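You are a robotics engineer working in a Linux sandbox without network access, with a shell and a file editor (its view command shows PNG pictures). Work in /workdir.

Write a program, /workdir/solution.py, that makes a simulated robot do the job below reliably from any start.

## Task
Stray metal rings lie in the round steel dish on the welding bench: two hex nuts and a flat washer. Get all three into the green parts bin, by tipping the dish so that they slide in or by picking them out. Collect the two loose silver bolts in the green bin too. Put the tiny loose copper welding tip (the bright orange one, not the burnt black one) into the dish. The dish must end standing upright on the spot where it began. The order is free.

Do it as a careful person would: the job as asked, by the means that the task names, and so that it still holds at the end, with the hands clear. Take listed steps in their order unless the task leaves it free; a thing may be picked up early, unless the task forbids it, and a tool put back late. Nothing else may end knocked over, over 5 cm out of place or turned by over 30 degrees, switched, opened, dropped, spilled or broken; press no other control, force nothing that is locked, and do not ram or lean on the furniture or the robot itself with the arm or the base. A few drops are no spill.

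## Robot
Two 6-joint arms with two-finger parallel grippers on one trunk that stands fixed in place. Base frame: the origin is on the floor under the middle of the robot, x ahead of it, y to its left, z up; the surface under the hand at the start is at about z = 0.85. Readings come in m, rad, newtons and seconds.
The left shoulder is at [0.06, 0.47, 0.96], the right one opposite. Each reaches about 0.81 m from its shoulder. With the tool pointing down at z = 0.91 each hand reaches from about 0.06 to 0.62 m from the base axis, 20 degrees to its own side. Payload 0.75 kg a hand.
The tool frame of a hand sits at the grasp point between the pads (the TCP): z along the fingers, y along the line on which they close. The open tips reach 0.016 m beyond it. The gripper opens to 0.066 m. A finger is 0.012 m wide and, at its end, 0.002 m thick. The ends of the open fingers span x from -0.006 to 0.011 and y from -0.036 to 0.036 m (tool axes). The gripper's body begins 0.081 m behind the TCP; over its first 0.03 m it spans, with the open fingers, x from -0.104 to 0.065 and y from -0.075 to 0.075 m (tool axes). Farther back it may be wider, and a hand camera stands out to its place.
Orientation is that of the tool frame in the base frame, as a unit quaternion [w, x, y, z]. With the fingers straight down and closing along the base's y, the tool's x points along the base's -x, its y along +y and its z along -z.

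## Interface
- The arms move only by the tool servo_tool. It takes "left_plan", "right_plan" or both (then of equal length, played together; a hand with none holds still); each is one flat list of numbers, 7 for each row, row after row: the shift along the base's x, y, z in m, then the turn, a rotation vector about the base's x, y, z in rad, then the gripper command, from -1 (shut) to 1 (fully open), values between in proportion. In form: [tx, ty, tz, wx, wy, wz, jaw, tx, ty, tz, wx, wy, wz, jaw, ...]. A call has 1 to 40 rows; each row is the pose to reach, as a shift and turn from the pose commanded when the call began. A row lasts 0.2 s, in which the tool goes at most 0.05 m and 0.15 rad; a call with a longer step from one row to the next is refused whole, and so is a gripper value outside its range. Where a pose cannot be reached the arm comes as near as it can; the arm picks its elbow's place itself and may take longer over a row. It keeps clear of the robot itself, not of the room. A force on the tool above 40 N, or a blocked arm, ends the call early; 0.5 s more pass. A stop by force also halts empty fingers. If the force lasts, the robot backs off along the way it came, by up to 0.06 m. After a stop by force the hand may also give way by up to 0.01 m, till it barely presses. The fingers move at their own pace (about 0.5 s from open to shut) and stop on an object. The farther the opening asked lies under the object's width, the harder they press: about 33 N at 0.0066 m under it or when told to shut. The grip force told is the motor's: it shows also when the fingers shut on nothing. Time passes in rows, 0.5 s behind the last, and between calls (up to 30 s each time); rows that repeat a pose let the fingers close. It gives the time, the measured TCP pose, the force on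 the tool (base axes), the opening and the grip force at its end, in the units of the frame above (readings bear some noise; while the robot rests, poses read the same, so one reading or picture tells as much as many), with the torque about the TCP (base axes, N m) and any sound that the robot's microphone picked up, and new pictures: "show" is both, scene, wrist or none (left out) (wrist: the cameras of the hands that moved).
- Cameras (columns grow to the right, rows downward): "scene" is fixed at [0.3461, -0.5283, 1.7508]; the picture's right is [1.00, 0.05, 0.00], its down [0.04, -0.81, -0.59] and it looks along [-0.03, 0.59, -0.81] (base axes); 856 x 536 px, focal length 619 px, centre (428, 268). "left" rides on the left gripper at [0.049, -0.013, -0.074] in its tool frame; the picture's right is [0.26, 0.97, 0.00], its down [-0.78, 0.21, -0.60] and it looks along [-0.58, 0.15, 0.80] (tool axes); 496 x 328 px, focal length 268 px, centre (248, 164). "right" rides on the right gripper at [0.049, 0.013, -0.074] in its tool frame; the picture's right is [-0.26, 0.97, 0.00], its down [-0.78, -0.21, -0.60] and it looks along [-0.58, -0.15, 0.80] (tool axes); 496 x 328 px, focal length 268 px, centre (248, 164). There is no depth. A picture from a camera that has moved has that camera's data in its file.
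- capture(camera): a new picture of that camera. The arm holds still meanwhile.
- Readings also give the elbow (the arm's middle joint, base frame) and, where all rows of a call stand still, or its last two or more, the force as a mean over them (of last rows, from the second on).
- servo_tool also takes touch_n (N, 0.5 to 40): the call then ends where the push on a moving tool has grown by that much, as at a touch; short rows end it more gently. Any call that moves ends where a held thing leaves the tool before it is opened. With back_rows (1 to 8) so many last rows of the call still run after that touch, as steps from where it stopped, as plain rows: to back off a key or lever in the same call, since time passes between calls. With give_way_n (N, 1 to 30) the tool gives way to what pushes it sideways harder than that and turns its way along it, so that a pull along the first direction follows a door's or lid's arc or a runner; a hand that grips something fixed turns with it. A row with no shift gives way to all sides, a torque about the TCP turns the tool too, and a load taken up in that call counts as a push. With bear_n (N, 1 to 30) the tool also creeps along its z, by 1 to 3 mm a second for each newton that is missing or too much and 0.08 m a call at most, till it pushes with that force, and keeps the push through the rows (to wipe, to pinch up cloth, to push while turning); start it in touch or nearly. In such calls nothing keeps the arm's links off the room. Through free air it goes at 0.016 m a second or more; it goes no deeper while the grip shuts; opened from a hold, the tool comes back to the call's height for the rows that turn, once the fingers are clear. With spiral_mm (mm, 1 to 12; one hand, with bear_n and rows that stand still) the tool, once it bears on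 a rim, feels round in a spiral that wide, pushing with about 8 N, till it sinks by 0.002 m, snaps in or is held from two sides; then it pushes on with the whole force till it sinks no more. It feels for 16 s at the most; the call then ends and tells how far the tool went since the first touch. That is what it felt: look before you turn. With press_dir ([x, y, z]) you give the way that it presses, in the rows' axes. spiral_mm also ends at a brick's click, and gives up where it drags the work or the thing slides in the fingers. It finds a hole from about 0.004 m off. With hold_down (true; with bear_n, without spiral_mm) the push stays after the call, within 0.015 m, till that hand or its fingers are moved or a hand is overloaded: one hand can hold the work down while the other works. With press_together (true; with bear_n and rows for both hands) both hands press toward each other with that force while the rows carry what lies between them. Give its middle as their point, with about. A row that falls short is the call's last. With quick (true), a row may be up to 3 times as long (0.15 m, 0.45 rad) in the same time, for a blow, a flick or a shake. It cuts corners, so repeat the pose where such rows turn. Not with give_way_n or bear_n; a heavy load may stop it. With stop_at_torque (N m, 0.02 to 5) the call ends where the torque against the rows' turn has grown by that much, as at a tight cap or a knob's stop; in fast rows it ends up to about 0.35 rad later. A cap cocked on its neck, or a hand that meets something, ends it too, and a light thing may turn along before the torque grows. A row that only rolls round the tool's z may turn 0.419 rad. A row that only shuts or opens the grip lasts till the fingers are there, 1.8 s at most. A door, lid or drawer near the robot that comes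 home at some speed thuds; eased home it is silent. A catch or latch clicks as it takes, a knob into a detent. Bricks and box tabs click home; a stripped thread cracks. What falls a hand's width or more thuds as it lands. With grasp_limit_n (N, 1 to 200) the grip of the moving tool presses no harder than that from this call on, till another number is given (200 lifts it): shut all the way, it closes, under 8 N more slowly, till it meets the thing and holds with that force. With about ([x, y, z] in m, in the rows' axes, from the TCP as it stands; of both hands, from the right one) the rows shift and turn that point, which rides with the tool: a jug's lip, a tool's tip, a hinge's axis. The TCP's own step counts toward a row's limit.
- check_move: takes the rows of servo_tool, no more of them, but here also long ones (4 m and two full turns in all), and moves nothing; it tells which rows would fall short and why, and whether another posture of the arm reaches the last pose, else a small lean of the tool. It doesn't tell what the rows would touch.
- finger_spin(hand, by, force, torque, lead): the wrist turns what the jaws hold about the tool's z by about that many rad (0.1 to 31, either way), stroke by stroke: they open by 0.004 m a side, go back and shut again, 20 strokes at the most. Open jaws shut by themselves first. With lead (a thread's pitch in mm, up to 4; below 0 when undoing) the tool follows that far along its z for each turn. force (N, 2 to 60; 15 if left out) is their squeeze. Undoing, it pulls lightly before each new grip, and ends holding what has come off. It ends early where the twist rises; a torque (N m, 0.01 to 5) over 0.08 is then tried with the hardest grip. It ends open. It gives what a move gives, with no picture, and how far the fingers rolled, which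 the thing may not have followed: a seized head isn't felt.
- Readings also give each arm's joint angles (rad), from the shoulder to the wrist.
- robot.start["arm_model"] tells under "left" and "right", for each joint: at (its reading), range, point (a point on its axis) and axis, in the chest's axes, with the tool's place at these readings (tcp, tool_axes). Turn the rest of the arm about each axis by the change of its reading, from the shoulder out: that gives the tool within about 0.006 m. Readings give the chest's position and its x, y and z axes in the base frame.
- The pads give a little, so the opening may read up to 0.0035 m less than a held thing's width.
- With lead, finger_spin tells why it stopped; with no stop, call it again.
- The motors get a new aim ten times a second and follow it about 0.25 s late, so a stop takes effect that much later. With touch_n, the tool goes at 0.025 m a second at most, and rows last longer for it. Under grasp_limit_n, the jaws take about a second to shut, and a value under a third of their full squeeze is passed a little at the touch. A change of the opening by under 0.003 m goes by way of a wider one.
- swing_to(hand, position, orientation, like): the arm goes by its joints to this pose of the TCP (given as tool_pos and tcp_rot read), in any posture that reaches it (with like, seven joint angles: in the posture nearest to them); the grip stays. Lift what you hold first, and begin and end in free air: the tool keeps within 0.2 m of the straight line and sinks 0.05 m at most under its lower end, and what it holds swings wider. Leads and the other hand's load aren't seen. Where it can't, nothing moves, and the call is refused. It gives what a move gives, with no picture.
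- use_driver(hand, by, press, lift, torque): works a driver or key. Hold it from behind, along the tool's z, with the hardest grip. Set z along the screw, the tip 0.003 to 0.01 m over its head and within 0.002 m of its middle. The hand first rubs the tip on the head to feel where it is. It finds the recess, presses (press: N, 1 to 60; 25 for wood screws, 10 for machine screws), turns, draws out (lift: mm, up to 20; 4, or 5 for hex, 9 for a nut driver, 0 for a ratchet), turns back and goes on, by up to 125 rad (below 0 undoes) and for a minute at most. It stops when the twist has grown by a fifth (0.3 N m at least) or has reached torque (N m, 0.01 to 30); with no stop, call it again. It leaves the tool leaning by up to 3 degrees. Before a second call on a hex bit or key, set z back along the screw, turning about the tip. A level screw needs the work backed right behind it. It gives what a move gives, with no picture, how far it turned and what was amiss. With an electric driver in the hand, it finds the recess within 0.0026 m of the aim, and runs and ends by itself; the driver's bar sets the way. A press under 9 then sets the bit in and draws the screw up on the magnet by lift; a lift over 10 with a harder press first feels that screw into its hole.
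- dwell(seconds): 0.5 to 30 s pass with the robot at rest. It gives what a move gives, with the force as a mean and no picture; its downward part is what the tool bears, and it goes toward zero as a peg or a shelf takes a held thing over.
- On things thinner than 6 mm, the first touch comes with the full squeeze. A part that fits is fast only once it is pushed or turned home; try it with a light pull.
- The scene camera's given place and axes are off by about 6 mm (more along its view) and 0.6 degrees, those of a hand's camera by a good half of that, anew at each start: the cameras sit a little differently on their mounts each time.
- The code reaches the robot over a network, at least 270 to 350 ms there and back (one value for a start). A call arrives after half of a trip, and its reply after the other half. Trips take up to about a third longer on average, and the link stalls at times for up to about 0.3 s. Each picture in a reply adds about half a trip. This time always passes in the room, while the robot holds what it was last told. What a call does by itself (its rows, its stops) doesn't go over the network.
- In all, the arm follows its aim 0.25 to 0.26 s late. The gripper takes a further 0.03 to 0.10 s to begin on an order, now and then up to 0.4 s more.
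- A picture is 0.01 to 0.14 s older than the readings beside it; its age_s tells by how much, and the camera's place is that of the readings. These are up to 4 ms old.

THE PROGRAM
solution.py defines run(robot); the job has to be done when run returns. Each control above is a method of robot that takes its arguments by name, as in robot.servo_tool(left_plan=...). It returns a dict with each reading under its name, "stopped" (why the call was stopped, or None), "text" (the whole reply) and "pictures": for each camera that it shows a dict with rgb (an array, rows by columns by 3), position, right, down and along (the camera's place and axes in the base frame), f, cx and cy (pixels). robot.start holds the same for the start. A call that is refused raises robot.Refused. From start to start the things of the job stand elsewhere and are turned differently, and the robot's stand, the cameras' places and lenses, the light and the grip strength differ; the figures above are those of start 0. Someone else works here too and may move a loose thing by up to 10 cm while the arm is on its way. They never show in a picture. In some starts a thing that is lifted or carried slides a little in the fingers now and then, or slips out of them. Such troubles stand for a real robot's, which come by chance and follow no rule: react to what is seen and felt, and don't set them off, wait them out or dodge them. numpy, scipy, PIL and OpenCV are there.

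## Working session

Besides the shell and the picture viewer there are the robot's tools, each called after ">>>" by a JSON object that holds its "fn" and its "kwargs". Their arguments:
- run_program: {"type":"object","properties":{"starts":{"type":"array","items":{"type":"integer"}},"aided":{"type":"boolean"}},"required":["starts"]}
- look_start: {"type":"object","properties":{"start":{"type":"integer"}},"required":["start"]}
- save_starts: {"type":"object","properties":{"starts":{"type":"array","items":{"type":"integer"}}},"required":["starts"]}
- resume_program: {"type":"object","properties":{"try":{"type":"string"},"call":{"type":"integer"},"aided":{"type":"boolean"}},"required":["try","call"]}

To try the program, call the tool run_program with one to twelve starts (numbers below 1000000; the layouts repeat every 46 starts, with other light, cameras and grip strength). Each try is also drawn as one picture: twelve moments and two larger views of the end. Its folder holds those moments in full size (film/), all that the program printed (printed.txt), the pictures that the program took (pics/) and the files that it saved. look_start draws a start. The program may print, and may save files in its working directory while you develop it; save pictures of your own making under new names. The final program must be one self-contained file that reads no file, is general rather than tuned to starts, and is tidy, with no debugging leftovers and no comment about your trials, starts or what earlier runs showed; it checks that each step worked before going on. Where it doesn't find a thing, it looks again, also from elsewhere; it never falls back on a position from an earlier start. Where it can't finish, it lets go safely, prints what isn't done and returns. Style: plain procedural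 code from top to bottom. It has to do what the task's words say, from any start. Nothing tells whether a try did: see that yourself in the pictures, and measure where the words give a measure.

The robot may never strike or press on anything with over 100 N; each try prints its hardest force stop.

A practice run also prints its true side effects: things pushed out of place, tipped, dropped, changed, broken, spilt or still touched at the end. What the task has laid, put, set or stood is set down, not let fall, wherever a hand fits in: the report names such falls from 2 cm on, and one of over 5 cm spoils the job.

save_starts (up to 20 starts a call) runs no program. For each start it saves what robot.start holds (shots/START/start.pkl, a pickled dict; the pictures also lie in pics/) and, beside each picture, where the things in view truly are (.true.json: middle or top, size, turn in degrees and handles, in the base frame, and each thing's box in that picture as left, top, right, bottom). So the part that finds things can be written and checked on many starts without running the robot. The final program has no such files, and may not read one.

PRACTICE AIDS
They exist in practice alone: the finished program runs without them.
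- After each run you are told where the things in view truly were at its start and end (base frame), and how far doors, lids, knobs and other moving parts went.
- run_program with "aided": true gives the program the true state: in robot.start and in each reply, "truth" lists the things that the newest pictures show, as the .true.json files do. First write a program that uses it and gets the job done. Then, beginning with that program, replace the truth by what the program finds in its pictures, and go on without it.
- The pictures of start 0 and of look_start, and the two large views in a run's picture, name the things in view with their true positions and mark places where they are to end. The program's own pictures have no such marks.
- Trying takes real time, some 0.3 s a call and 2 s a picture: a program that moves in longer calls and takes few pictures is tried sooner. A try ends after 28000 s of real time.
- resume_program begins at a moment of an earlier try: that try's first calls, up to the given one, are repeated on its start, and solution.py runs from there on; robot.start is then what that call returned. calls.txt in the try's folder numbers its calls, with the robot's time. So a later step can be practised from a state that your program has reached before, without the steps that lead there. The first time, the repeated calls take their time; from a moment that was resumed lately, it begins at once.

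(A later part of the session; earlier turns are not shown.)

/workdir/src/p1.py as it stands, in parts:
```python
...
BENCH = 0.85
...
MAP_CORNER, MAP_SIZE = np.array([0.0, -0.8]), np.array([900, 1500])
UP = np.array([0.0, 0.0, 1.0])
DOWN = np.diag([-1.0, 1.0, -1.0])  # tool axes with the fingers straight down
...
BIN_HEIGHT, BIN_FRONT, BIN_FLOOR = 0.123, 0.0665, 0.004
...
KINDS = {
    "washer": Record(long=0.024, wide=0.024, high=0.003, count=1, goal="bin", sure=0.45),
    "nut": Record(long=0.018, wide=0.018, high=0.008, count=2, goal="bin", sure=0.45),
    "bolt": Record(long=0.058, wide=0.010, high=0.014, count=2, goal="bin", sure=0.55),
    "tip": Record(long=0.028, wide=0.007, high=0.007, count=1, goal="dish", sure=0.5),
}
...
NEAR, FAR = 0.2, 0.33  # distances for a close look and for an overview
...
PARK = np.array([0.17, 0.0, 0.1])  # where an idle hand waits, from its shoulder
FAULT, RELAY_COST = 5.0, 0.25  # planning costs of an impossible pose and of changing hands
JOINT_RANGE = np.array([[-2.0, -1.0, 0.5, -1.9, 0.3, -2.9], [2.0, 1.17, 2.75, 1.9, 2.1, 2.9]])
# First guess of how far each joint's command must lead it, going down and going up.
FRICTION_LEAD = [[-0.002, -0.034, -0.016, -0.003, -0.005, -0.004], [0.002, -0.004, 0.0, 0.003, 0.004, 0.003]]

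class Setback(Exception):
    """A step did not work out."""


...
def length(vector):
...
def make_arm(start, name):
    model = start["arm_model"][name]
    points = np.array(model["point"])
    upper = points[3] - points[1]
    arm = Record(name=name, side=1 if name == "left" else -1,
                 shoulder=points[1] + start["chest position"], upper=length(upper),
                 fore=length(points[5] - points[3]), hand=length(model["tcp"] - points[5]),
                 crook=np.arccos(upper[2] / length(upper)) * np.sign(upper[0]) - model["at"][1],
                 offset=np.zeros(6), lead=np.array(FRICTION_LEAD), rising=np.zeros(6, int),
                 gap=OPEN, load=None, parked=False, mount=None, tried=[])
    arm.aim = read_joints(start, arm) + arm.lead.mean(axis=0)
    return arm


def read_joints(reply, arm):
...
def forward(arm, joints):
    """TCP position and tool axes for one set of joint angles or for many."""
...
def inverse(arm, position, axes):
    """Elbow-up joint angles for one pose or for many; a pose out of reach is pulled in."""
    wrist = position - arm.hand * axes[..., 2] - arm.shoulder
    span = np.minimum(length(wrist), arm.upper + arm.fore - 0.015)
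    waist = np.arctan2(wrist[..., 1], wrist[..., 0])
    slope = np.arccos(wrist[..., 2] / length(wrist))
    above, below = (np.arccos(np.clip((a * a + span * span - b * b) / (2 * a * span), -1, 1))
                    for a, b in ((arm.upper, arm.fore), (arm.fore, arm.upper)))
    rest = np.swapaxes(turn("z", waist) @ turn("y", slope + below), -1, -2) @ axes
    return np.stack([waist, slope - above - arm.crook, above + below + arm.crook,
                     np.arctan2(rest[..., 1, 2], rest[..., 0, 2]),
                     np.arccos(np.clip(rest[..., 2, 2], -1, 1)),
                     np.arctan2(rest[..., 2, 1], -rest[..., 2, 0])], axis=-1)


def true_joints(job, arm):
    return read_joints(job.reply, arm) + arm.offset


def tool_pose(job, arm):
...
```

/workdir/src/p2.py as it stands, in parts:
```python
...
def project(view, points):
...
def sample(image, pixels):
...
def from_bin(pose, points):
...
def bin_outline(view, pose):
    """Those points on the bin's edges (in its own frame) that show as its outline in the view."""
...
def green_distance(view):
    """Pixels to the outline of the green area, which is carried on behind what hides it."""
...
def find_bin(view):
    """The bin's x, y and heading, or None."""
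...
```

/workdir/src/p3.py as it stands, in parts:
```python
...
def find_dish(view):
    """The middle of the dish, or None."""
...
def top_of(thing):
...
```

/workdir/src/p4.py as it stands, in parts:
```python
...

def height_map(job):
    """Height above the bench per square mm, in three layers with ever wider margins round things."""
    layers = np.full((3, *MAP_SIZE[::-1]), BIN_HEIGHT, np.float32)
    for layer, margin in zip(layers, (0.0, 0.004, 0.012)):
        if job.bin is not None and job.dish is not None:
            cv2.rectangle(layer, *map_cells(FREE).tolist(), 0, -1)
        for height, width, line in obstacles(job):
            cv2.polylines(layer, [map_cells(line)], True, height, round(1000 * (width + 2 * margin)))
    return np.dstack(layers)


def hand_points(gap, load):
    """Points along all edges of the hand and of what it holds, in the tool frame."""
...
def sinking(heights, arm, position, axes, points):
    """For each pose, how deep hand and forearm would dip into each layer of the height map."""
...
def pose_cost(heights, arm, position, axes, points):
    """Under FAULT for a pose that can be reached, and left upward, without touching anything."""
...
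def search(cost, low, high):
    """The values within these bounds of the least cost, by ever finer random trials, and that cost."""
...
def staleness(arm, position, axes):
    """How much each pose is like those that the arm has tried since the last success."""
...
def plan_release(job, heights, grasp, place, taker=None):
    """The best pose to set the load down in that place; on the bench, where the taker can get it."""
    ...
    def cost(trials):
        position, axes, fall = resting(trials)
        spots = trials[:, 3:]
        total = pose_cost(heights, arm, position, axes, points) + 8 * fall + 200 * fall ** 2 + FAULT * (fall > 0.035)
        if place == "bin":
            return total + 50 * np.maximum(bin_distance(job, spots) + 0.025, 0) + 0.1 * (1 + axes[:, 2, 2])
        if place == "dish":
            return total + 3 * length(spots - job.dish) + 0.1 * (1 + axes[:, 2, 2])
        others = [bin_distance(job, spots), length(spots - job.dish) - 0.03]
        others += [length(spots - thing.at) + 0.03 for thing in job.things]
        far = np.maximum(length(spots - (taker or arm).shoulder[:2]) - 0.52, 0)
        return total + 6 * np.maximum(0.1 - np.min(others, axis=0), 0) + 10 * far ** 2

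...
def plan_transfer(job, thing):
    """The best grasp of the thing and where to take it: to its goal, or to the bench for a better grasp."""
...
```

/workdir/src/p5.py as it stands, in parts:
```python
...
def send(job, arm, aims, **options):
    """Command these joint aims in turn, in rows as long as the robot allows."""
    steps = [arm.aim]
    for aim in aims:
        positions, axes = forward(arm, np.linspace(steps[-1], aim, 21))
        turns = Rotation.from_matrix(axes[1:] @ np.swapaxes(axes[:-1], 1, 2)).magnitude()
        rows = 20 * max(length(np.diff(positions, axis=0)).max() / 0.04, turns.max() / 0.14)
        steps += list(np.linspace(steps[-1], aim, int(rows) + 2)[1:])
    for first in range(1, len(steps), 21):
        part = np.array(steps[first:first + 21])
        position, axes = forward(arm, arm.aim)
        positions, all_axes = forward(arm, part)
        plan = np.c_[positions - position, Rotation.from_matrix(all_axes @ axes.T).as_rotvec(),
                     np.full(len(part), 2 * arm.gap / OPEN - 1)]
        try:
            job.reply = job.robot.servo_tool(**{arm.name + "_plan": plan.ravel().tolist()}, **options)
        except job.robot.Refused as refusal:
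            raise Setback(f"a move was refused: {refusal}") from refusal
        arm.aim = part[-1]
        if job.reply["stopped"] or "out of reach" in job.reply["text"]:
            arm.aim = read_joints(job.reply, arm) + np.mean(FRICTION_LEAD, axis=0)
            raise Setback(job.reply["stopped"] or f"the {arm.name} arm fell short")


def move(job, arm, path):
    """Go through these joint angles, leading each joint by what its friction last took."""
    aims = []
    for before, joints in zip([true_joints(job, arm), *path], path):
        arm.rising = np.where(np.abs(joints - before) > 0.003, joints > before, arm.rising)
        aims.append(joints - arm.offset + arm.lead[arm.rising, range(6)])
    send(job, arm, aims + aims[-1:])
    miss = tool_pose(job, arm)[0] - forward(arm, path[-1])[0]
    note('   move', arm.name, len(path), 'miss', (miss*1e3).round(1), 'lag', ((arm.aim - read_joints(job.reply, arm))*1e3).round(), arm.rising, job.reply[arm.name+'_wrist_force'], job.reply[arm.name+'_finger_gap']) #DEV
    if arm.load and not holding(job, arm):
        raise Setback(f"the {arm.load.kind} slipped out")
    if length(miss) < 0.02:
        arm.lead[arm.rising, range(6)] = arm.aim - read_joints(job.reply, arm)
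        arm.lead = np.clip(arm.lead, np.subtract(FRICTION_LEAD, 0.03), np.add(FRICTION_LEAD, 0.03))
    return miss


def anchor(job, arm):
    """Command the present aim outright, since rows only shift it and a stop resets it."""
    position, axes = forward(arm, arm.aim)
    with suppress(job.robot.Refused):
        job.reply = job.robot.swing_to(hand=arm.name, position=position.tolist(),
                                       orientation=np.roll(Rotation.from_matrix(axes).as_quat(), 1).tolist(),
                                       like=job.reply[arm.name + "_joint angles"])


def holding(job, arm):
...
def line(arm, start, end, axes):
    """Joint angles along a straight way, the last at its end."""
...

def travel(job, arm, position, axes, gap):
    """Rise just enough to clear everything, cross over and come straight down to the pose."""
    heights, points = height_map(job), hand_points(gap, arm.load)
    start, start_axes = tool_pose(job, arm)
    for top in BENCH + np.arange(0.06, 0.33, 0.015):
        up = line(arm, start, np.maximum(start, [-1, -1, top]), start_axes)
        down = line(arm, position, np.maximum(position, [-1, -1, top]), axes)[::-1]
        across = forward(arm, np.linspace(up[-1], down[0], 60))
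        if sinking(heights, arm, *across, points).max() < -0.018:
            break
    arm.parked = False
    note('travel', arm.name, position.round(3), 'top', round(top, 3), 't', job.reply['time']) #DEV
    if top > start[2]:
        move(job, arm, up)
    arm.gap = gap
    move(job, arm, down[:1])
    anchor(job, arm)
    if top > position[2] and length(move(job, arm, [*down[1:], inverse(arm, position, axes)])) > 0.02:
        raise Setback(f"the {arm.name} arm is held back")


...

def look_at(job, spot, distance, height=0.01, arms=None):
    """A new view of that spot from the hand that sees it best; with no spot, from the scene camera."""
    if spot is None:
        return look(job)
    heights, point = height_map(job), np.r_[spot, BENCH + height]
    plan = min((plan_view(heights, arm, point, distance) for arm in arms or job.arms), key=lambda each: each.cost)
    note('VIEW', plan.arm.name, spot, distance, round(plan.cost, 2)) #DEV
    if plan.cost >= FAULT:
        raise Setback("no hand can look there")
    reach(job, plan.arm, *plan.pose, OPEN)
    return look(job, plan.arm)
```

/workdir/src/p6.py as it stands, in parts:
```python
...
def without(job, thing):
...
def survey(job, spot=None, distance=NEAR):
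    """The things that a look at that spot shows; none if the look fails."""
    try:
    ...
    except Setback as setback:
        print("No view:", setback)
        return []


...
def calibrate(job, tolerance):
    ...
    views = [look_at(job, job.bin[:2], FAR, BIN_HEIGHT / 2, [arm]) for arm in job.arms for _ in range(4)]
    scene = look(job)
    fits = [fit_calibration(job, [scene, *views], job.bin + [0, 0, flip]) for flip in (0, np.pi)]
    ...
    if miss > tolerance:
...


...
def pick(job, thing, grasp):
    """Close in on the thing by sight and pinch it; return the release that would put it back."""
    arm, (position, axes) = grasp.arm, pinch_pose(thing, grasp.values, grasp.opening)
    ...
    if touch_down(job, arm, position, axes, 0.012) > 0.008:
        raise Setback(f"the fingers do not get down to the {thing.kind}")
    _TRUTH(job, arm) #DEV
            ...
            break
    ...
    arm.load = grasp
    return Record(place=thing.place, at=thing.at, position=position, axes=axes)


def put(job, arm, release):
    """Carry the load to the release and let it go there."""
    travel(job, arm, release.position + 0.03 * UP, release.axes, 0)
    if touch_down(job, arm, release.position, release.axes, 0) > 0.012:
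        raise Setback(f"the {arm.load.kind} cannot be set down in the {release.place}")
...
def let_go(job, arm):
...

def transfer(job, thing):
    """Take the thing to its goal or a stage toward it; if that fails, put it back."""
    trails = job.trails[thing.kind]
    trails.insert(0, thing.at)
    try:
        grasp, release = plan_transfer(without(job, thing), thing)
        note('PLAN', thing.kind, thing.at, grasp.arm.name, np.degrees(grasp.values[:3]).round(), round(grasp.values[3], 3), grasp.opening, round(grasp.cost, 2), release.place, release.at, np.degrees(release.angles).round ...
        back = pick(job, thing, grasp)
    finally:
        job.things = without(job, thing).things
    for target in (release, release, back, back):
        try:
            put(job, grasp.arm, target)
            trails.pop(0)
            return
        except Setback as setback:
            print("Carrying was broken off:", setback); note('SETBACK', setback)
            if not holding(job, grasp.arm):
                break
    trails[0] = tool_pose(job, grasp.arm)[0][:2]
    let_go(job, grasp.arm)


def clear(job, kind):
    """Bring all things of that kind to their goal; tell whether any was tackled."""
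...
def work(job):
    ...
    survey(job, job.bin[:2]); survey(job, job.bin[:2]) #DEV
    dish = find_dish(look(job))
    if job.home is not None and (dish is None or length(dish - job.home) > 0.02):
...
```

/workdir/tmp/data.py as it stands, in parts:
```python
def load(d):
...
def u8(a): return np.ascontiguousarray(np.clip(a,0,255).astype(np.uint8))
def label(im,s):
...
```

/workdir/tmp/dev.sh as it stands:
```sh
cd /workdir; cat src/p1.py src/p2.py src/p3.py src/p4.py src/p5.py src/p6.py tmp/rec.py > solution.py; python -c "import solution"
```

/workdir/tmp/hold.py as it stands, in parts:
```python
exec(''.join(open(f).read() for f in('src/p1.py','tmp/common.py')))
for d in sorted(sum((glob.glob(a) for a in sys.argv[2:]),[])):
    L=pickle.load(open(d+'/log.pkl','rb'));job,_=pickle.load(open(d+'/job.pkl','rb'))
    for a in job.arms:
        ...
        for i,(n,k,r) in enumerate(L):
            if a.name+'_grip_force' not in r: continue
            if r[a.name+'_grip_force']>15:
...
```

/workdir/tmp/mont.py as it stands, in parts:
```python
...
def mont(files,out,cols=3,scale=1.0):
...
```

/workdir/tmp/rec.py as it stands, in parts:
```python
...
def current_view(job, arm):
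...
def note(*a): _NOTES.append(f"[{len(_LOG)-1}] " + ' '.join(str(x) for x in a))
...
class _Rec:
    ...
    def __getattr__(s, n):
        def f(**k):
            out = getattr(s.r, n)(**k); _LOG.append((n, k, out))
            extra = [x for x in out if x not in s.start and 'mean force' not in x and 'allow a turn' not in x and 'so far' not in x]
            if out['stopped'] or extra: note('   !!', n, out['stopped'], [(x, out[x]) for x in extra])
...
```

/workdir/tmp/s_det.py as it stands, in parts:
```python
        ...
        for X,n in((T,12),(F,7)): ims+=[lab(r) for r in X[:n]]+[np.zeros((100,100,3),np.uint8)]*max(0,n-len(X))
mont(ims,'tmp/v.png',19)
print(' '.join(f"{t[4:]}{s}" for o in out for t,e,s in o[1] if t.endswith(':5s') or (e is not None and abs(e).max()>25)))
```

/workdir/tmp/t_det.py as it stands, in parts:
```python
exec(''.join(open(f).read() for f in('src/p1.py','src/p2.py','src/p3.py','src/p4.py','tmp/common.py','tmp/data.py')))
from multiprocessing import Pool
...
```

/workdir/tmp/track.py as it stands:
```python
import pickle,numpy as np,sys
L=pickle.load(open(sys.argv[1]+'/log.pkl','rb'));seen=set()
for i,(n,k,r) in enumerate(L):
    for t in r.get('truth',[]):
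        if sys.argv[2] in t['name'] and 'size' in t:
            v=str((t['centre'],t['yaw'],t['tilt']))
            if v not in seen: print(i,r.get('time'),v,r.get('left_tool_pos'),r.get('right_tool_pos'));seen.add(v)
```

```bash
cd /workdir && for d in runs/010*; do grep SEEN $d/notes.txt | tail -3 | cut -c1-260; done; python - <<'E'
s=open('src/p1.py').read()
a=s.index('# First guess of how far');b=s.index('class Setback')
s=s[:a]+'''# How far each joint's command must lead it, going down and going up; the shoulder's grows with the reach.
FRICTION_LEAD = np.array([[-3, -3, -14, -3, -4, -3], [3, 8, 1, 2, 3, 3]]) / 1000
SHOULDER_LEAD = (-0.083, -0.027)


'''+s[b:]
s=s.replace("offset=np.zeros(6), lead=np.array(FRICTION_LEAD), rising","offset=np.zeros(6), rising")
s=s.replace("read_joints(start, arm) + arm.lead.mean(axis=0)","read_joints(start, arm)")
s=s.replace("arm.upper + arm.fore - 0.015","arm.upper + arm.fore - 0.02")
open('src/p1.py','w').write(s)

s=open('src/p4.py').read()
s=s.replace('''def height_map(job):
    """Height above the bench per square mm, in three layers with ever wider margins round things."""
    layers = np.full((3, *MAP_SIZE[::-1]), BIN_HEIGHT, np.float32)
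    for layer, margin in zip(layers, (0.0, 0.004, 0.012)):''','''def height_map(job, margins=(0.0, 0.004, 0.012)):
    """Height above the bench per square mm, in layers with these margins round things."""
    layers = np.full((len(margins), *MAP_SIZE[::-1]), BIN_HEIGHT, np.float32)
    for layer, margin in zip(layers, margins):''')
s=s.replace('''        total = pose_cost(heights, arm, position, axes, points) + 8 * fall + 200 * fall ** 2 + FAULT * (fall > 0.035)
''','''        total = pose_cost(heights, arm, position, axes, points) + 0.1 * staleness(arm, position, axes)
        total += 8 * fall + 200 * fall ** 2 + FAULT * (fall > 0.035)
''')
open('src/p4.py','w').write(s)

s=open('src/p5.py').read()
s=s.replace("read_joints(job.reply, arm) + np.mean(FRICTION_LEAD, axis=0)","read_joints(job.reply, arm)")
a=s.index('def move');b=s.index('def anchor')
s=s[:a]+'''def move(job, arm, path):
    """Go through these joint angles, leading each joint by what weight and friction will take."""
    aims = []
    for before, joints in zip([true_joints(job, arm), *path], path):
        arm.rising = np.where(np.abs(joints - before) > 0.003, joints > before, arm.rising)
        position, axes = forward(arm, joints)
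        lead = FRICTION_LEAD[arm.rising, range(6)]
        lead[1] += SHOULDER_LEAD[arm.rising[1]] * length((position - 0.12 * axes[:, 2] - arm.shoulder)[:2])
        aims.append(joints - arm.offset + lead)
    send(job, arm, aims + aims[-1:])
    note('   move', arm.name, len(path), 'miss', ((tool_pose(job, arm)[0] - position)*1e3).round(1), 'lag', ((arm.aim - read_joints(job.reply, arm))*1e3).round(), arm.rising, job.reply[arm.name+'_wrist_force'], job.reply[arm.name+'_finger_gap']) #DEV
    if arm.load and not holding(job, arm):
        raise Setback(f"the {arm.load.kind} slipped out")
    if length(tool_pose(job, arm)[0] - position) > 0.025:
        raise Setback(f"the {arm.name} arm is held back")


'''+s[b:]
a=s.index('def travel');b=s.index('def look_at')
s=s[:a]+'''def cross(job, arm, position, axes, gap):
    """Rise clear of everything, even if it has been shifted, cross to over the pose, and return the way down."""
    heights, points = height_map(job, [0.11]), hand_points(gap, arm.load)
    start, start_axes = tool_pose(job, arm)
    for top in BENCH + np.arange(0.06, 0.33, 0.015):
        up = line(arm, start, np.maximum(start, [-1, -1, top]), start_axes)
        down = line(arm, position, np.maximum(position, [-1, -1, top]), axes)[::-1]
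        across = forward(arm, np.linspace(up[-1], down[0], 60))
        if sinking(heights, arm, *across, points).max() < -0.018:
            break
    arm.parked = False
    note('travel', arm.name, position.round(3), 'top', round(top, 3), 't', job.reply['time']) #DEV
    if top > start[2]:
        move(job, arm, up)
    anchor(job, arm)
    arm.gap = gap
    move(job, arm, down[:1])
    return [*down[1:], inverse(arm, position, axes)] if top > position[2] else []


def make_way(job, arm=None):
    """Park every arm but this one."""
    for other in job.arms:
        if other is not arm and not other.parked:
            cross(job, other, other.shoulder + PARK, DOWN, other.gap)
            other.parked = True


def reach(job, arm, position, axes, gap):
    """Bring the hand to the pose from above."""
    make_way(job, arm)
    arm.tried.append(inverse(arm, position, axes))
    way_down = cross(job, arm, position, axes, gap)
    if way_down:
        check_bin(job)
        anchor(job, arm)
        move(job, arm, way_down)


def look(job, arm=None):
    """A new view from that hand, or from the scene camera."""
    if arm:
        send(job, arm, [arm.aim], show="wrist")
    else:
        job.reply = {**job.reply, **job.robot.capture(camera="scene")}
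    return current_view(job, arm)


def check_bin(job):
    """If the bin's outline is no longer where it was, find the bin anew and break off."""
    if job.bin is None:
        return
    view = look(job)
    misses = np.abs(sample(green_distance(view), project(view, from_bin(job.bin, bin_outline(view, job.bin)))))
    note('BINCHECK', len(misses), (misses > 6).sum()) #DEV
    if (misses > 6).sum() > 8 + len(misses) / 4:
        found = find_bin(look_at(job))
        job.bin = job.bin if found is None else found
        raise Setback("the bin has been moved")


'''+s[b:]
s=s.replace('''def look_at(job, spot, distance, height=0.01, arms=None):''','''def look_at(job, spot=None, distance=NEAR, height=0.01, arms=None):''').replace('''    if spot is None:
        return look(job)''','''    if spot is None:
        make_way(job)
        return look(job)''')
open('src/p5.py','w').write(s)

s=open('src/p6.py').read()
s=s.replace("scene = look(job)","scene = look_at(job)").replace("find_dish(look(job))","find_dish(look_at(job))")
s=s.replace('''pinch it; return the release that would put it back."""''','''pinch it."""''').replace('''    return Record(place=thing.place, at=thing.at, position=position, axes=axes)
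''','')
s=s.replace('''    travel(job, arm, release.position + 0.03 * UP, release.axes, 0)
''','''    if release.cost >= FAULT:
        raise Setback(f"this hand finds no room on the {release.place} floor")
    reach(job, arm, release.position + 0.03 * UP, release.axes, 0)
''')
a=s.index('def transfer');b=s.index('def clear')
s=s[:a]+'''def transfer(job, thing):
    """Take the thing to its goal, or a stage toward it; leave a trail where it may have got lost."""
    trails = job.trails[thing.kind]
    trails.insert(0, thing.at)
    try:
        grasp, release = plan_transfer(without(job, thing), thing)
        note('PLAN', thing.kind, thing.at, grasp.arm.name, np.degrees(grasp.values[:3]).round(), round(grasp.values[3], 3), grasp.opening, round(grasp.cost, 2), release.place, release.at, np.degrees(release.angles).round(), round(release.fall, 3), round(release.cost, 2)) #DEV
        pick(job, thing, grasp)
    finally:
        job.things = without(job, thing).things
    for place in (None, KINDS[thing.kind].goal, "bench", "bench"):
        try:
            put(job, grasp.arm, plan_release(job, height_map(job), grasp, place) if place else release)
            trails.pop(0)
            return
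        except Setback as setback:
            print("Carrying was broken off:", setback); note('SETBACK', setback)
            if not holding(job, grasp.arm):
                break
    trails[0] = tool_pose(job, grasp.arm)[0][:2]
    let_go(job, grasp.arm)


'''+s[b:]
s=s.replace('print("No view:", setback)','''print("No view:", setback); note('SETBACK', setback)''')
open('src/p6.py','w').write(s)
s=open('tmp/rec.py').read()
s=s.replace("and 'so far' not in x]","and 'so far' not in x and x != 'taken']")
open('tmp/rec.py','w').write(s)
E
sh tmp/dev.sh; du -sh runs/010_start0; df -h /workdir | tail -1
```

```text
[402] SEEN right dish [ 0.379  -0.1775] tip dish [ 0.377 -0.183] 0.96
[408] SEEN left dish None nut bin [0.52  0.047] 0.63; bolt bin [0.484 0.032] 0.50; bolt bin [0.514 0.073] 0.36
[414] SEEN left dish None nut bin [0.519 0.048] 0.63; washer bin [0.521 0.065] 0.34; bolt bin [0.491 0.029] 0.34
[272] SEEN right dish [ 0.3805 -0.0635] tip dish [ 0.371 -0.067] 0.93
[278] SEEN left dish None washer bin [0.426 0.23 ] 0.81; nut bin [0.458 0.257] 0.79
[283] SEEN left dish None washer bin [0.428 0.227] 1.08; nut bin [0.413 0.209] 0.91; nut bin [0.459 0.254] 0.64
[283] SEEN right dish [ 0.376  -0.0935] tip dish [ 0.377 -0.095] 0.91
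[289] SEEN left dish None washer bin [0.421 0.174] 0.93; nut bin [0.376 0.169] 0.70
[296] SEEN right dish None washer bin [0.422 0.167] 1.01; nut bin [0.369 0.127] 0.72; bolt bin [0.426 0.201] 0.39; bolt bin [0.414 0.138] 0.37
75M	runs/010_start0
/dev/vda        252G  2.7G   79G   4% /
```

>>> {"fn": "run_program", "kwargs": {"starts": [14,1,3,4], "aided": true}}

```text
start 14: the program ran to its end; ended at 738 s after 349 calls; force stops 1, the hardest at 54 N; side effects: none; picture: runs/011_start14/film.png
truly, at the start (base frame, m): washer middle [0.37, -0.048, 0.865], turned -90.0 degrees; parts bin middle [0.386, 0.164, 0.912], turned -117.0 degrees; nut middle [0.394, -0.088, 0.868], turned -90.0 degrees; nut middle [0.346, -0.088, 0.868], turned -90.0 degrees; bolt middle [0.253, 0.334, 0.859], turned -171.0 degrees; bolt middle [0.495, 0.361, 0.859], turned 5.0 degrees; new contact tip middle [0.526, 0.024, 0.853], turned 140.0 degrees; steel parts dish middle [0.37, -0.068, 0.871], turned -90.0 degrees
truly, at the end (base frame, m): washer middle [0.406, 0.173, 0.855], turned -130.0 degrees; parts bin middle [0.386, 0.164, 0.912], turned -117.0 degrees; nut middle [0.371, 0.166, 0.858], turned 165.0 degrees; nut middle [0.348, 0.139, 0.858], turned -115.0 degrees; bolt middle [0.408, 0.173, 0.864], turned 61.0 degrees; bolt middle [0.331, 0.18, 0.863], turned 60.0 degrees; new contact tip middle [0.372, -0.067, 0.867], turned 35.0 degrees; steel parts dish middle [0.37, -0.068, 0.871], turned -90.0 degrees; vice handle middle [0.217, 0.83, 0.928], turned to 0.0 degrees (shut 0.0, open 8640.0); vice jaw middle [0.391, 0.83, 0.912], slid to 0.0 (shut 0.0, open 0.096)
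truly, parts that move: vice handle turns from 0 (shut) to 8640 (open) degrees: 0 at the start, 0 to 0 on the way, 0 at the end; vice jaw slides from 0 (shut) to 96 (open) mm: 0 at the start, 0 to 0 on the way, 0 at the end; turntable speed dial turns from 0 (shut) to 180 (open) degrees: 90 at the start, 90 to 90 on the way, 90 at the end
Trying again: the fingers missed the washer
Trying again: the fingers missed the tip

start 1: the program ran to its end; ended at 1188 s after 518 calls; force stops 0; side effects: none; picture: runs/011_start1/film.png
truly, at the start (base frame, m): washer middle [0.42, -0.138, 0.865], turned -90.0 degrees; parts bin middle [0.532, 0.118, 0.912], turned 106.0 degrees; nut middle [0.444, -0.178, 0.868], turned -90.0 degrees; nut middle [0.396, -0.178, 0.868], turned -90.0 degrees; bolt middle [0.332, 0.18, 0.859], turned 67.0 degrees; bolt middle [0.472, 0.332, 0.859], turned -8.0 degrees; new contact tip middle [0.616, -0.091, 0.853], turned 96.0 degrees; steel parts dish middle [0.42, -0.158, 0.871], turned -90.0 degrees; vice handle middle [0.267, 0.83, 0.928], turned to 0.0 degrees (shut 0.0, open 8640.0)
truly, at the end (base frame, m): washer middle [0.511, 0.092, 0.855], turned 146.0 degrees; parts bin middle [0.529, 0.118, 0.912], turned 106.0 degrees; nut middle [0.555, 0.09, 0.858], turned 44.0 degrees; nut middle [0.544, 0.096, 0.862], turned -72.0 degrees; bolt middle [0.581, 0.133, 0.863], turned 109.0 degrees; bolt middle [0.562, 0.103, 0.867], turned -72.0 degrees; new contact tip middle [0.422, -0.143, 0.867], turned 75.0 degrees; steel parts dish middle [0.425, -0.152, 0.871], turned -89.0 degrees
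truly, parts that move: vice handle turns from 0 (shut) to 8640 (open) degrees: 0 at the start, 0 to 0 on the way, 0 at the end; vice jaw slides from 0 (shut) to 96 (open) mm: 0 at the start, 0 to 0 on the way, 0 at the end
Carrying was broken off: stopped in row 15 (left hand): the held thing left the tool; the commanded pose is now the measured one
Carrying was broken off: stopped in row 10 (left hand): the held thing left the tool; the commanded pose is now the measured one
Trying again: the fingers missed the tip

start 3: the program ran to its end; ended at 749 s after 350 calls; force stops 3, the hardest at 49 N; side effects: none; picture: runs/011_start3/film.png
truly, at the start (base frame, m): washer middle [0.465, -0.18, 0.865], turned -90.0 degrees; parts bin middle [0.387, 0.002, 0.912], turned 104.0 degrees; nut middle [0.489, -0.22, 0.868], turned -90.0 degrees; nut middle [0.441, -0.22, 0.868], turned -90.0 degrees; bolt middle [0.466, 0.234, 0.859], turned -53.0 degrees; bolt middle [0.403, 0.309, 0.859], turned -103.0 degrees; new contact tip middle [0.592, -0.12, 0.853], turned -24.0 degrees; steel parts dish middle [0.465, -0.2, 0.871], turned -90.0 degrees
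truly, at the end (base frame, m): washer middle [0.423, 0.043, 0.855], turned 115.0 degrees; parts bin middle [0.387, 0.002, 0.912], turned 104.0 degrees; nut middle [0.402, 0.057, 0.858], turned -135.0 degrees; nut middle [0.436, 0.052, 0.86], turned -24.0 degrees; bolt middle [0.396, -0.03, 0.863], turned -80.0 degrees; bolt middle [0.426, -0.008, 0.861], turned 116.0 degrees; new contact tip middle [0.472, -0.202, 0.867], turned 33.0 degrees; steel parts dish middle [0.465, -0.2, 0.871], turned -90.0 degrees; vice handle middle [0.217, 0.83, 0.928], turned to 0.0 degrees (shut 0.0, open 8640.0); vice jaw middle [0.392, 0.83, 0.912], slid to 0.0 (shut 0.0, open 0.096)
truly, parts that move: vice handle turns from 0 (shut) to 8640 (open) degrees: 0 at the start, 0 to 0 on the way, 0 at the end; vice jaw slides from 0 (shut) to 96 (open) mm: 0 at the start, 0 to 0 on the way, 0 at the end; torch trigger slides from 0 (shut) to 4 (open) mm: -0 at the start, -0 to -0 on the way, -0 at the end
Trying again: the fingers missed the bolt
Trying again: the fingers missed the bolt

start 4: the program ran to its end; ended at 698 s after 330 calls; force stops 2, the hardest at 43 N; side effects: none; picture: runs/011_start4/film.png
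truly, at the start (base frame, m): washer middle [0.37, -0.012, 0.865], turned -90.0 degrees; parts bin middle [0.416, 0.183, 0.912], turned -69.0 degrees; nut middle [0.394, -0.052, 0.868], turned -90.0 degrees; nut middle [0.346, -0.052, 0.868], turned -90.0 degrees; bolt middle [0.395, 0.395, 0.859], turned -85.0 degrees; bolt middle [0.318, 0.477, 0.859], turned -6.0 degrees; new contact tip middle [0.608, 0.041, 0.853], turned 16.0 degrees; steel parts dish middle [0.37, -0.032, 0.871], turned -90.0 degrees
truly, at the end (base frame, m): washer middle [0.414, 0.154, 0.855], turned -114.0 degrees; parts bin middle [0.414, 0.182, 0.912], turned -69.0 degrees; nut middle [0.428, 0.163, 0.86], turned 111.0 degrees; nut middle [0.368, 0.149, 0.858], turned -46.0 degrees; bolt middle [0.366, 0.149, 0.869], turned 103.0 degrees; bolt middle [0.449, 0.183, 0.863], turned -64.0 degrees; new contact tip middle [0.376, -0.021, 0.867], turned 42.0 degrees; steel parts dish middle [0.371, -0.033, 0.871], turned -90.0 degrees
Trying again: the fingers missed the nut
```

```bash
cd /workdir && cat > tmp/rep.py <<'E'
exec(''.join(open(f).read() for f in('src/p1.py','tmp/common.py')))
import re
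for d in sorted(sum((glob.glob(a) for a in sys.argv[1:] if a!='-v'),[])):
    L=pickle.load(open(d+'/log.pkl','rb'));N=open(d+'/notes.txt').read().split('\n');ev=[];ms=[];bc=[];plan=None
    for l in N:
        m=re.match(r'\[(\d+)\]\s+(.*)',l)
        if not m:
            if l: ev.append((9999,l))
            continue
        i,t=int(m[1]),re.sub(r'\s+',' ',m[2])
        if t.startswith('move'):
            v=np.fromstring(re.search(r'miss \[(.*?)\]',t)[1],sep=' ');ms.append(length(v))
            if length(v)>13: ev.append((i,t[:110]))
        if t.startswith('BINCHECK'): bc.append(list(map(int,t.split()[1:])))
        if t.startswith('PLAN'):
            plan=(i,t)
            if '-v' in sys.argv or float(t.split()[-1])>.3: ev.append(plan);plan=None
        if t.startswith('TOUCH'): touch=t
        if t.startswith('GAP'): touch+=' '+t
        if t.startswith('SETBACK'):
            if 'missed' in t or 'get down' in t: plan and ev.append(plan);t+=' | '+touch
            ev.append((i,t[:150]))
        if t.startswith('!!') and 'left the tool' not in t: ev.append((i,t[:100]))
        if t.startswith('Traceback'): ev.append((i,t))
    last={}
    for i,(n,k,r) in enumerate(L):
        T=[t for t in r.get('truth',[]) if 'size' in t and (t['name'].split()[-1] in KINDS or t['name'].split()[-1] in('bin','dish'))]
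        held=any(L[j][2].get(a+'_grip_force',0)>15 for a in('left','right') for j in(max(i-1,0),i))
        for name in {t['name'] for t in T}:
            now=[np.array(t['centre']) for t in T if t['name']==name];old=last.setdefault(name,[]);k=name.split()[-1]
            for c in now:
                if old and min(length(c-o) for o in old)<.0025: continue
                free=[j for j,o in enumerate(old) if min(length(o-x) for x in now)>=.0025]
                if len(old)<(KINDS[k].count if k in KINDS else 1) or not free: old.append(c);continue
                j=min(free,key=lambda j:length(old[j]-c))
                if k not in KINDS or (not held and length(c-old[j])>.012): ev.append((i,f"   truth {k} moved {((c-old[j])*1e3).round()} to {c}"))
                old[j]=c
    bc=np.array(bc or [[0,0]])
    print('==',d,'calls',len(L),'views',sum('VIEW' in l for l in N),'plans',sum('PLAN' in l for l in N),'miss',np.percentile(ms,[50,90,99]).round(1),'binchk min',bc[:,0].min(),'worst',bc[(bc[:,1]/(8+bc[:,0]/4)).argmax()],[l.split(']')[1][7:]+']' for l in N if 'calib' in l])
    for i,t in sorted(ev,key=lambda e:e[0]): print(' ',i,t)
E
python tmp/rep.py 'runs/011*'
```

```text
== runs/011_start1 calls 519 views 34 plans 11 miss [1.2 2.6 5.6] binchk min 181 worst [181   2] ['[0.85, 1.92]']
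  103 SETBACK stopped in row 15 (left hand): the held thing left the tool; the commanded pose is now the measured one
  168    truth dish moved [5. 6. 0.] to [ 0.425 -0.152  0.871]
  315 SETBACK stopped in row 10 (left hand): the held thing left the tool; the commanded pose is now the measured one
  353    truth bin moved [-3.  0.  0.] to [0.529 0.118 0.912]
  439 PLAN tip [ 0.62 -0.0893] right [ 76. -36. -4.] 0.005 0.034 0.26 dish [ 0.4254 -0.1431] [ 56. -34. -6.] 0.001 0.04
  453 SETBACK the fingers missed the tip | TOUCH 0.012 [0.9 1.8 0.3] 3.2 rot [ 0.3 -0.2 0. ] GAP tip 0.0
== runs/011_start14 calls 350 views 20 plans 8 miss [1.6 3.4 5.9] binchk min 79 worst [169   0] ['[0.83, 1.98]']
  43 PLAN washer [ 0.375 -0.045] left [-62. -10. 0.] 0.0 0.038 0.01 bin [0.3679 0.1522] [-115. -10. 0.] 0.0 0.01
  60 SETBACK the fingers missed the washer | TOUCH 0.012 [ 1.6 -0.9 -1.1] 2.5 rot [-0. -0.1 0. ] GAP washer 0.0
  227    truth nut moved [ -29.  193. -146.] to [0.348 0.139 0.858]
  244 !! servo_tool stopped in row 1 (left hand): the force on the tool passed its limit at 54 N (the read
  268 PLAN tip [0.5347 0.0263] right [ 71. -36. -0.] 0.0 0.038 0.64 dish [ 0.3803 -0.0636] [ 84. -22. -0.] 0.001 0.04
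  284 SETBACK the fingers missed the tip | TOUCH 0.012 [1.3 0.6 0.4] 4.1 rot [ 0.3 -0.3 -0.2] GAP tip 0.0
  337    truth bolt moved [ -74.    9. -146.] to [0.331 0.18  0.863]
== runs/011_start3 calls 351 views 22 plans 8 miss [1.8 3.8 4.7] binchk min 10 worst [79  0] ['[0.74, 2.0]']
  169 !! servo_tool stopped in row 1 (left hand): the force on the tool passed its limit at 40 N (the read
  231 PLAN bolt [0.2193 0.3916] left [82. -1. -0.] -0.0 0.038 0.03 bin [0.4519 0.0017] [-76. -8. 7.] 0.004 0.09
  244 !! servo_tool stopped in row 1 (left hand): the force on the tool passed its limit at 49 N (the read
  246 SETBACK the fingers missed the bolt | TOUCH 0.012 [ 0.4 -0.1 -2.1] 3.8 rot [ 0.4 0.3 -0. ] GAP bolt 0.0
  306 PLAN bolt [0.218 0.4012] left [-97. 1. 0.] -0.0 0.038 0.04 bin [0.4551 0.0024] [-79. -7. 13.] 0.004 0.09
  319 !! servo_tool stopped in row 1 (left hand): the force on the tool passed its limit at 46 N (the read
  321 SETBACK the fingers missed the bolt | TOUCH 0.012 [-0.1 -0.6 -2.1] 3.5 rot [-0.3 -0.1 -0.6] GAP bolt 0.0
  337    truth bolt moved [ -38. -242. -180.] to [ 0.426 -0.008  0.861]
== runs/011_start4 calls 331 views 19 plans 7 miss [1.5 2.9 7.2] binchk min 190 worst [226   0] ['[0.92, 1.61]']
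  89 PLAN nut [ 0.398 -0.058] left [-47. -16. 0.] 0.0 0.033 0.03 bin [0.4326 0.1421] [-70. -17. -0.] 0.003 0.03
  99    truth nut moved [-30.  46.   0.] to [ 0.364 -0.006  0.868]
  108 SETBACK the fingers missed the nut | TOUCH 0.012 [ 1.3 -0.1 -2.7] 2.5 rot [-0.1 -0.1 0.1] GAP nut 0.0
  199 !! servo_tool stopped in row 1 (left hand): the force on the tool passed its limit at 40 N (the read
  239 !! servo_tool stopped in row 1 (left hand): the force on the tool passed its limit at 43 N (the read
  318    truth bolt moved [  58. -214. -149.] to [0.449 0.183 0.863]
```

```bash
cd /workdir && cat > tmp/show.py <<'E'
# show.py run:idx ... : hand/scene pictures with truth (green) and detections from notes (magenta)
exec(''.join(open(f).read() for f in('src/p1.py','src/p2.py','src/p3.py','src/p4.py','tmp/common.py','tmp/data.py')))
import re
sys.path.insert(0,'tmp');from mont import mont
ims=[];C={}
for a in sys.argv[1:]:
    d,ii=a.split(':');d='runs/'+d.replace('_','_start')
    if d not in C: C[d]=load(d)
    job,V=C[d];N=open(d+'/notes.txt').read().split('\n');lo,hi=(list(map(int,ii.split('-')))*2)[:2]
    for v in V:
        if lo<=v.i<=hi and (v.arm or lo==hi):
            im=u8(v.rgb)
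            for l in N:
                if l.startswith(f'[{v.i}] SEEN'):
                    print(d[5:],l[:200])
                    for k,pl,at,sc in re.findall(r'(\w+) (bench|dish|bin) \[(.*?)\] ([\d.]+)',l):
                        if k in KINDS:
                            p=project(v,top_of(Record(kind=k,place=pl,at=np.fromstring(at,sep=' ')))).astype(int);cv2.drawMarker(im,tuple(p.tolist()),(255,0,255),0,7);cv2.putText(im,k[0]+sc,tuple((p+[8,-8]).tolist()),0,.4,(255,0,255))
            if not v.arm: im=cv2.resize(im,(496,310),interpolation=cv2.INTER_AREA)
            ims.append(label(im,v.tag))
mont(ims,'tmp/v.png',3)
E
python tmp/show.py 011_3:220-246 011_1:439-453 011_14:43-60 011_14:268-284; python tmp/track.py runs/011_start1 tip | head -8 | cut -c1-120;  python tmp/track.py runs/011_start14 tip | head -6| cut -c1-120; python tmp/track.py runs/011_start14 washer | head -6| cut -c1-120; sed -n '/PLAN washer/,/SETB/p' runs/011_start14/notes.txt | grep -E "creep" | head -8
```

```text
011_start3 [231] SEEN left dish None bolt bench [0.219 0.392] 0.30
011_start3 [234] SEEN left dish None 
011_start3 [236] SEEN left dish None 
011_start1 [439] SEEN right dish None tip bench [ 0.62  -0.089] 0.79
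011_start1 [445] SEEN right dish None tip bench [ 0.62  -0.092] 0.88
011_start1 [447] SEEN right dish None tip bench [ 0.62  -0.093] 0.80
011_start14 [43] SEEN right dish [ 0.379 -0.065] nut dish [ 0.4   -0.085] 0.71; nut dish [ 0.352 -0.085] 0.60; washer dish [ 0.375 -0.045] 0.58; tip bench [0.533 0.026] 0.50
011_start14 [51] SEEN left dish [ 0.379 -0.065] washer dish [ 0.38  -0.042] 0.95; nut dish [ 0.404 -0.081] 0.62
011_start14 [53] SEEN left dish None washer dish [ 0.379 -0.041] 0.88; nut dish [ 0.402 -0.08 ] 0.54
011_start14 [268] SEEN right dish None tip bench [0.535 0.026] 0.63
011_start14 [275] SEEN right dish None tip bench [0.532 0.024] 0.84
011_start14 [277] SEEN right dish None tip bench [0.531 0.024] 0.77
0 0.0 ([0.616, -0.091, 0.853], 96.0, 0) [0.3002, 0.4696, 1.1585] [0.2732, -0.099, 1.1613]
452 1046.8 ([0.623, -0.09, 0.853], 93.0, 60) [0.2237, 0.4596, 1.0605] [0.6143, -0.1003, 0.8708]
453 1048.8 ([0.634, -0.091, 0.853], 106.0, 60) [0.2236, 0.4596, 1.0605] [0.6142, -0.1003, 0.8721]
480 1106.4 ([0.636, -0.088, 0.855], 76.0, 88) [0.2232, 0.4593, 1.0612] [0.6306, -0.1013, 0.861]
481 1108.7 ([0.624, -0.093, 0.929], 77.0, 87) [0.2232, 0.4593, 1.0612] [0.6185, -0.1068, 0.9351]
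482 1109.8 ([0.623, -0.093, 0.93], 77.0, 87) [0.2232, 0.4593, 1.0612] [0.618, -0.1069, 0.9353]
483 1112.5 ([0.422, -0.144, 0.931], 75.0, 85) [0.2232, 0.4593, 1.0613] [0.4169, -0.1555, 0.94]
486 1115.7 ([0.422, -0.142, 0.902], 75.0, 85) [0.2231, 0.4593, 1.0613] [0.4172, -0.1536, 0.9108]
0 0.0 ([0.526, 0.024, 0.853], 140.0, 0) [0.2807, 0.2164, 1.1625] [0.3006, -0.4701, 1.1578]
283 598.7 ([0.541, 0.059, 0.853], 81.0, 0) [0.2271, 0.464, 1.0573] [0.5212, 0.0247, 0.8581]
311 658.9 ([0.542, 0.06, 0.854], 78.0, 6) [0.2266, 0.4658, 1.0585] [0.5303, 0.0593, 0.8539]
312 662.0 ([0.517, 0.038, 1.002], 78.0, 6) [0.2265, 0.4659, 1.0584] [0.5098, 0.0372, 1.0022]
313 663.0 ([0.517, 0.038, 1.003], 78.0, 6) [0.2265, 0.4659, 1.0585] [0.5097, 0.0371, 1.0026]
314 665.5 ([0.371, -0.068, 1.014], 39.0, 14) [0.2264, 0.4659, 1.0585] [0.3679, -0.066, 1.0277]
0 0.0 ([0.37, -0.048, 0.865], -90.0, 0) [0.2807, 0.2164, 1.1625] [0.3006, -0.4701, 1.1578]
59 160.0 ([0.368, -0.052, 0.865], -95.0, 0) [0.372, -0.0502, 0.8853] [0.2249, -0.4827, 1.06]
60 161.7 ([0.359, -0.057, 0.865], -94.0, 0) [0.3724, -0.0502, 0.8852] [0.2249, -0.4827, 1.0601]
61 165.8 ([0.358, -0.056, 0.865], -94.0, 0) [0.3488, -0.0129, 1.0309] [0.2248, -0.4827, 1.0601]
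90 227.6 ([0.36, -0.055, 0.865], -94.0, 0) [0.3596, -0.0553, 0.8827] [0.2281, -0.4839, 1.0647]
91 230.5 ([0.343, -0.022, 0.999], -93.0, 1) [0.3419, -0.0215, 1.0161] [0.228, -0.4839, 1.0648]
[55]    creep [0.4 1.  2.1] 0.0 [-1.8, 2.8, 3.0]
[56]    creep [0.8 0.4 0.4] 0.0 [-7.9, 15.3, 1.6]
[57]    creep [ 1.1 -0.1 -0.7] 0.9 [-4.5, 8.7, 2.8]
[58]    creep [ 1.6 -0.9 -1.1] 2.5 [2.0, -3.3, 5.9]
[86]    creep [0.2 1.8 1.9] 0.0 [-5.9, 11.0, 2.1]
[87]    creep [ 0.4  1.4 -1.8] 0.0 [-11.9, 21.3, -1.8]
[88]    creep [ 1.3  0.  -2.7] 1.1 [-9.7, 16.6, 0.9]
[89]    creep [ 2.  -1.1 -3.1] 2.7 [0.1, -0.6, 5.0]
```

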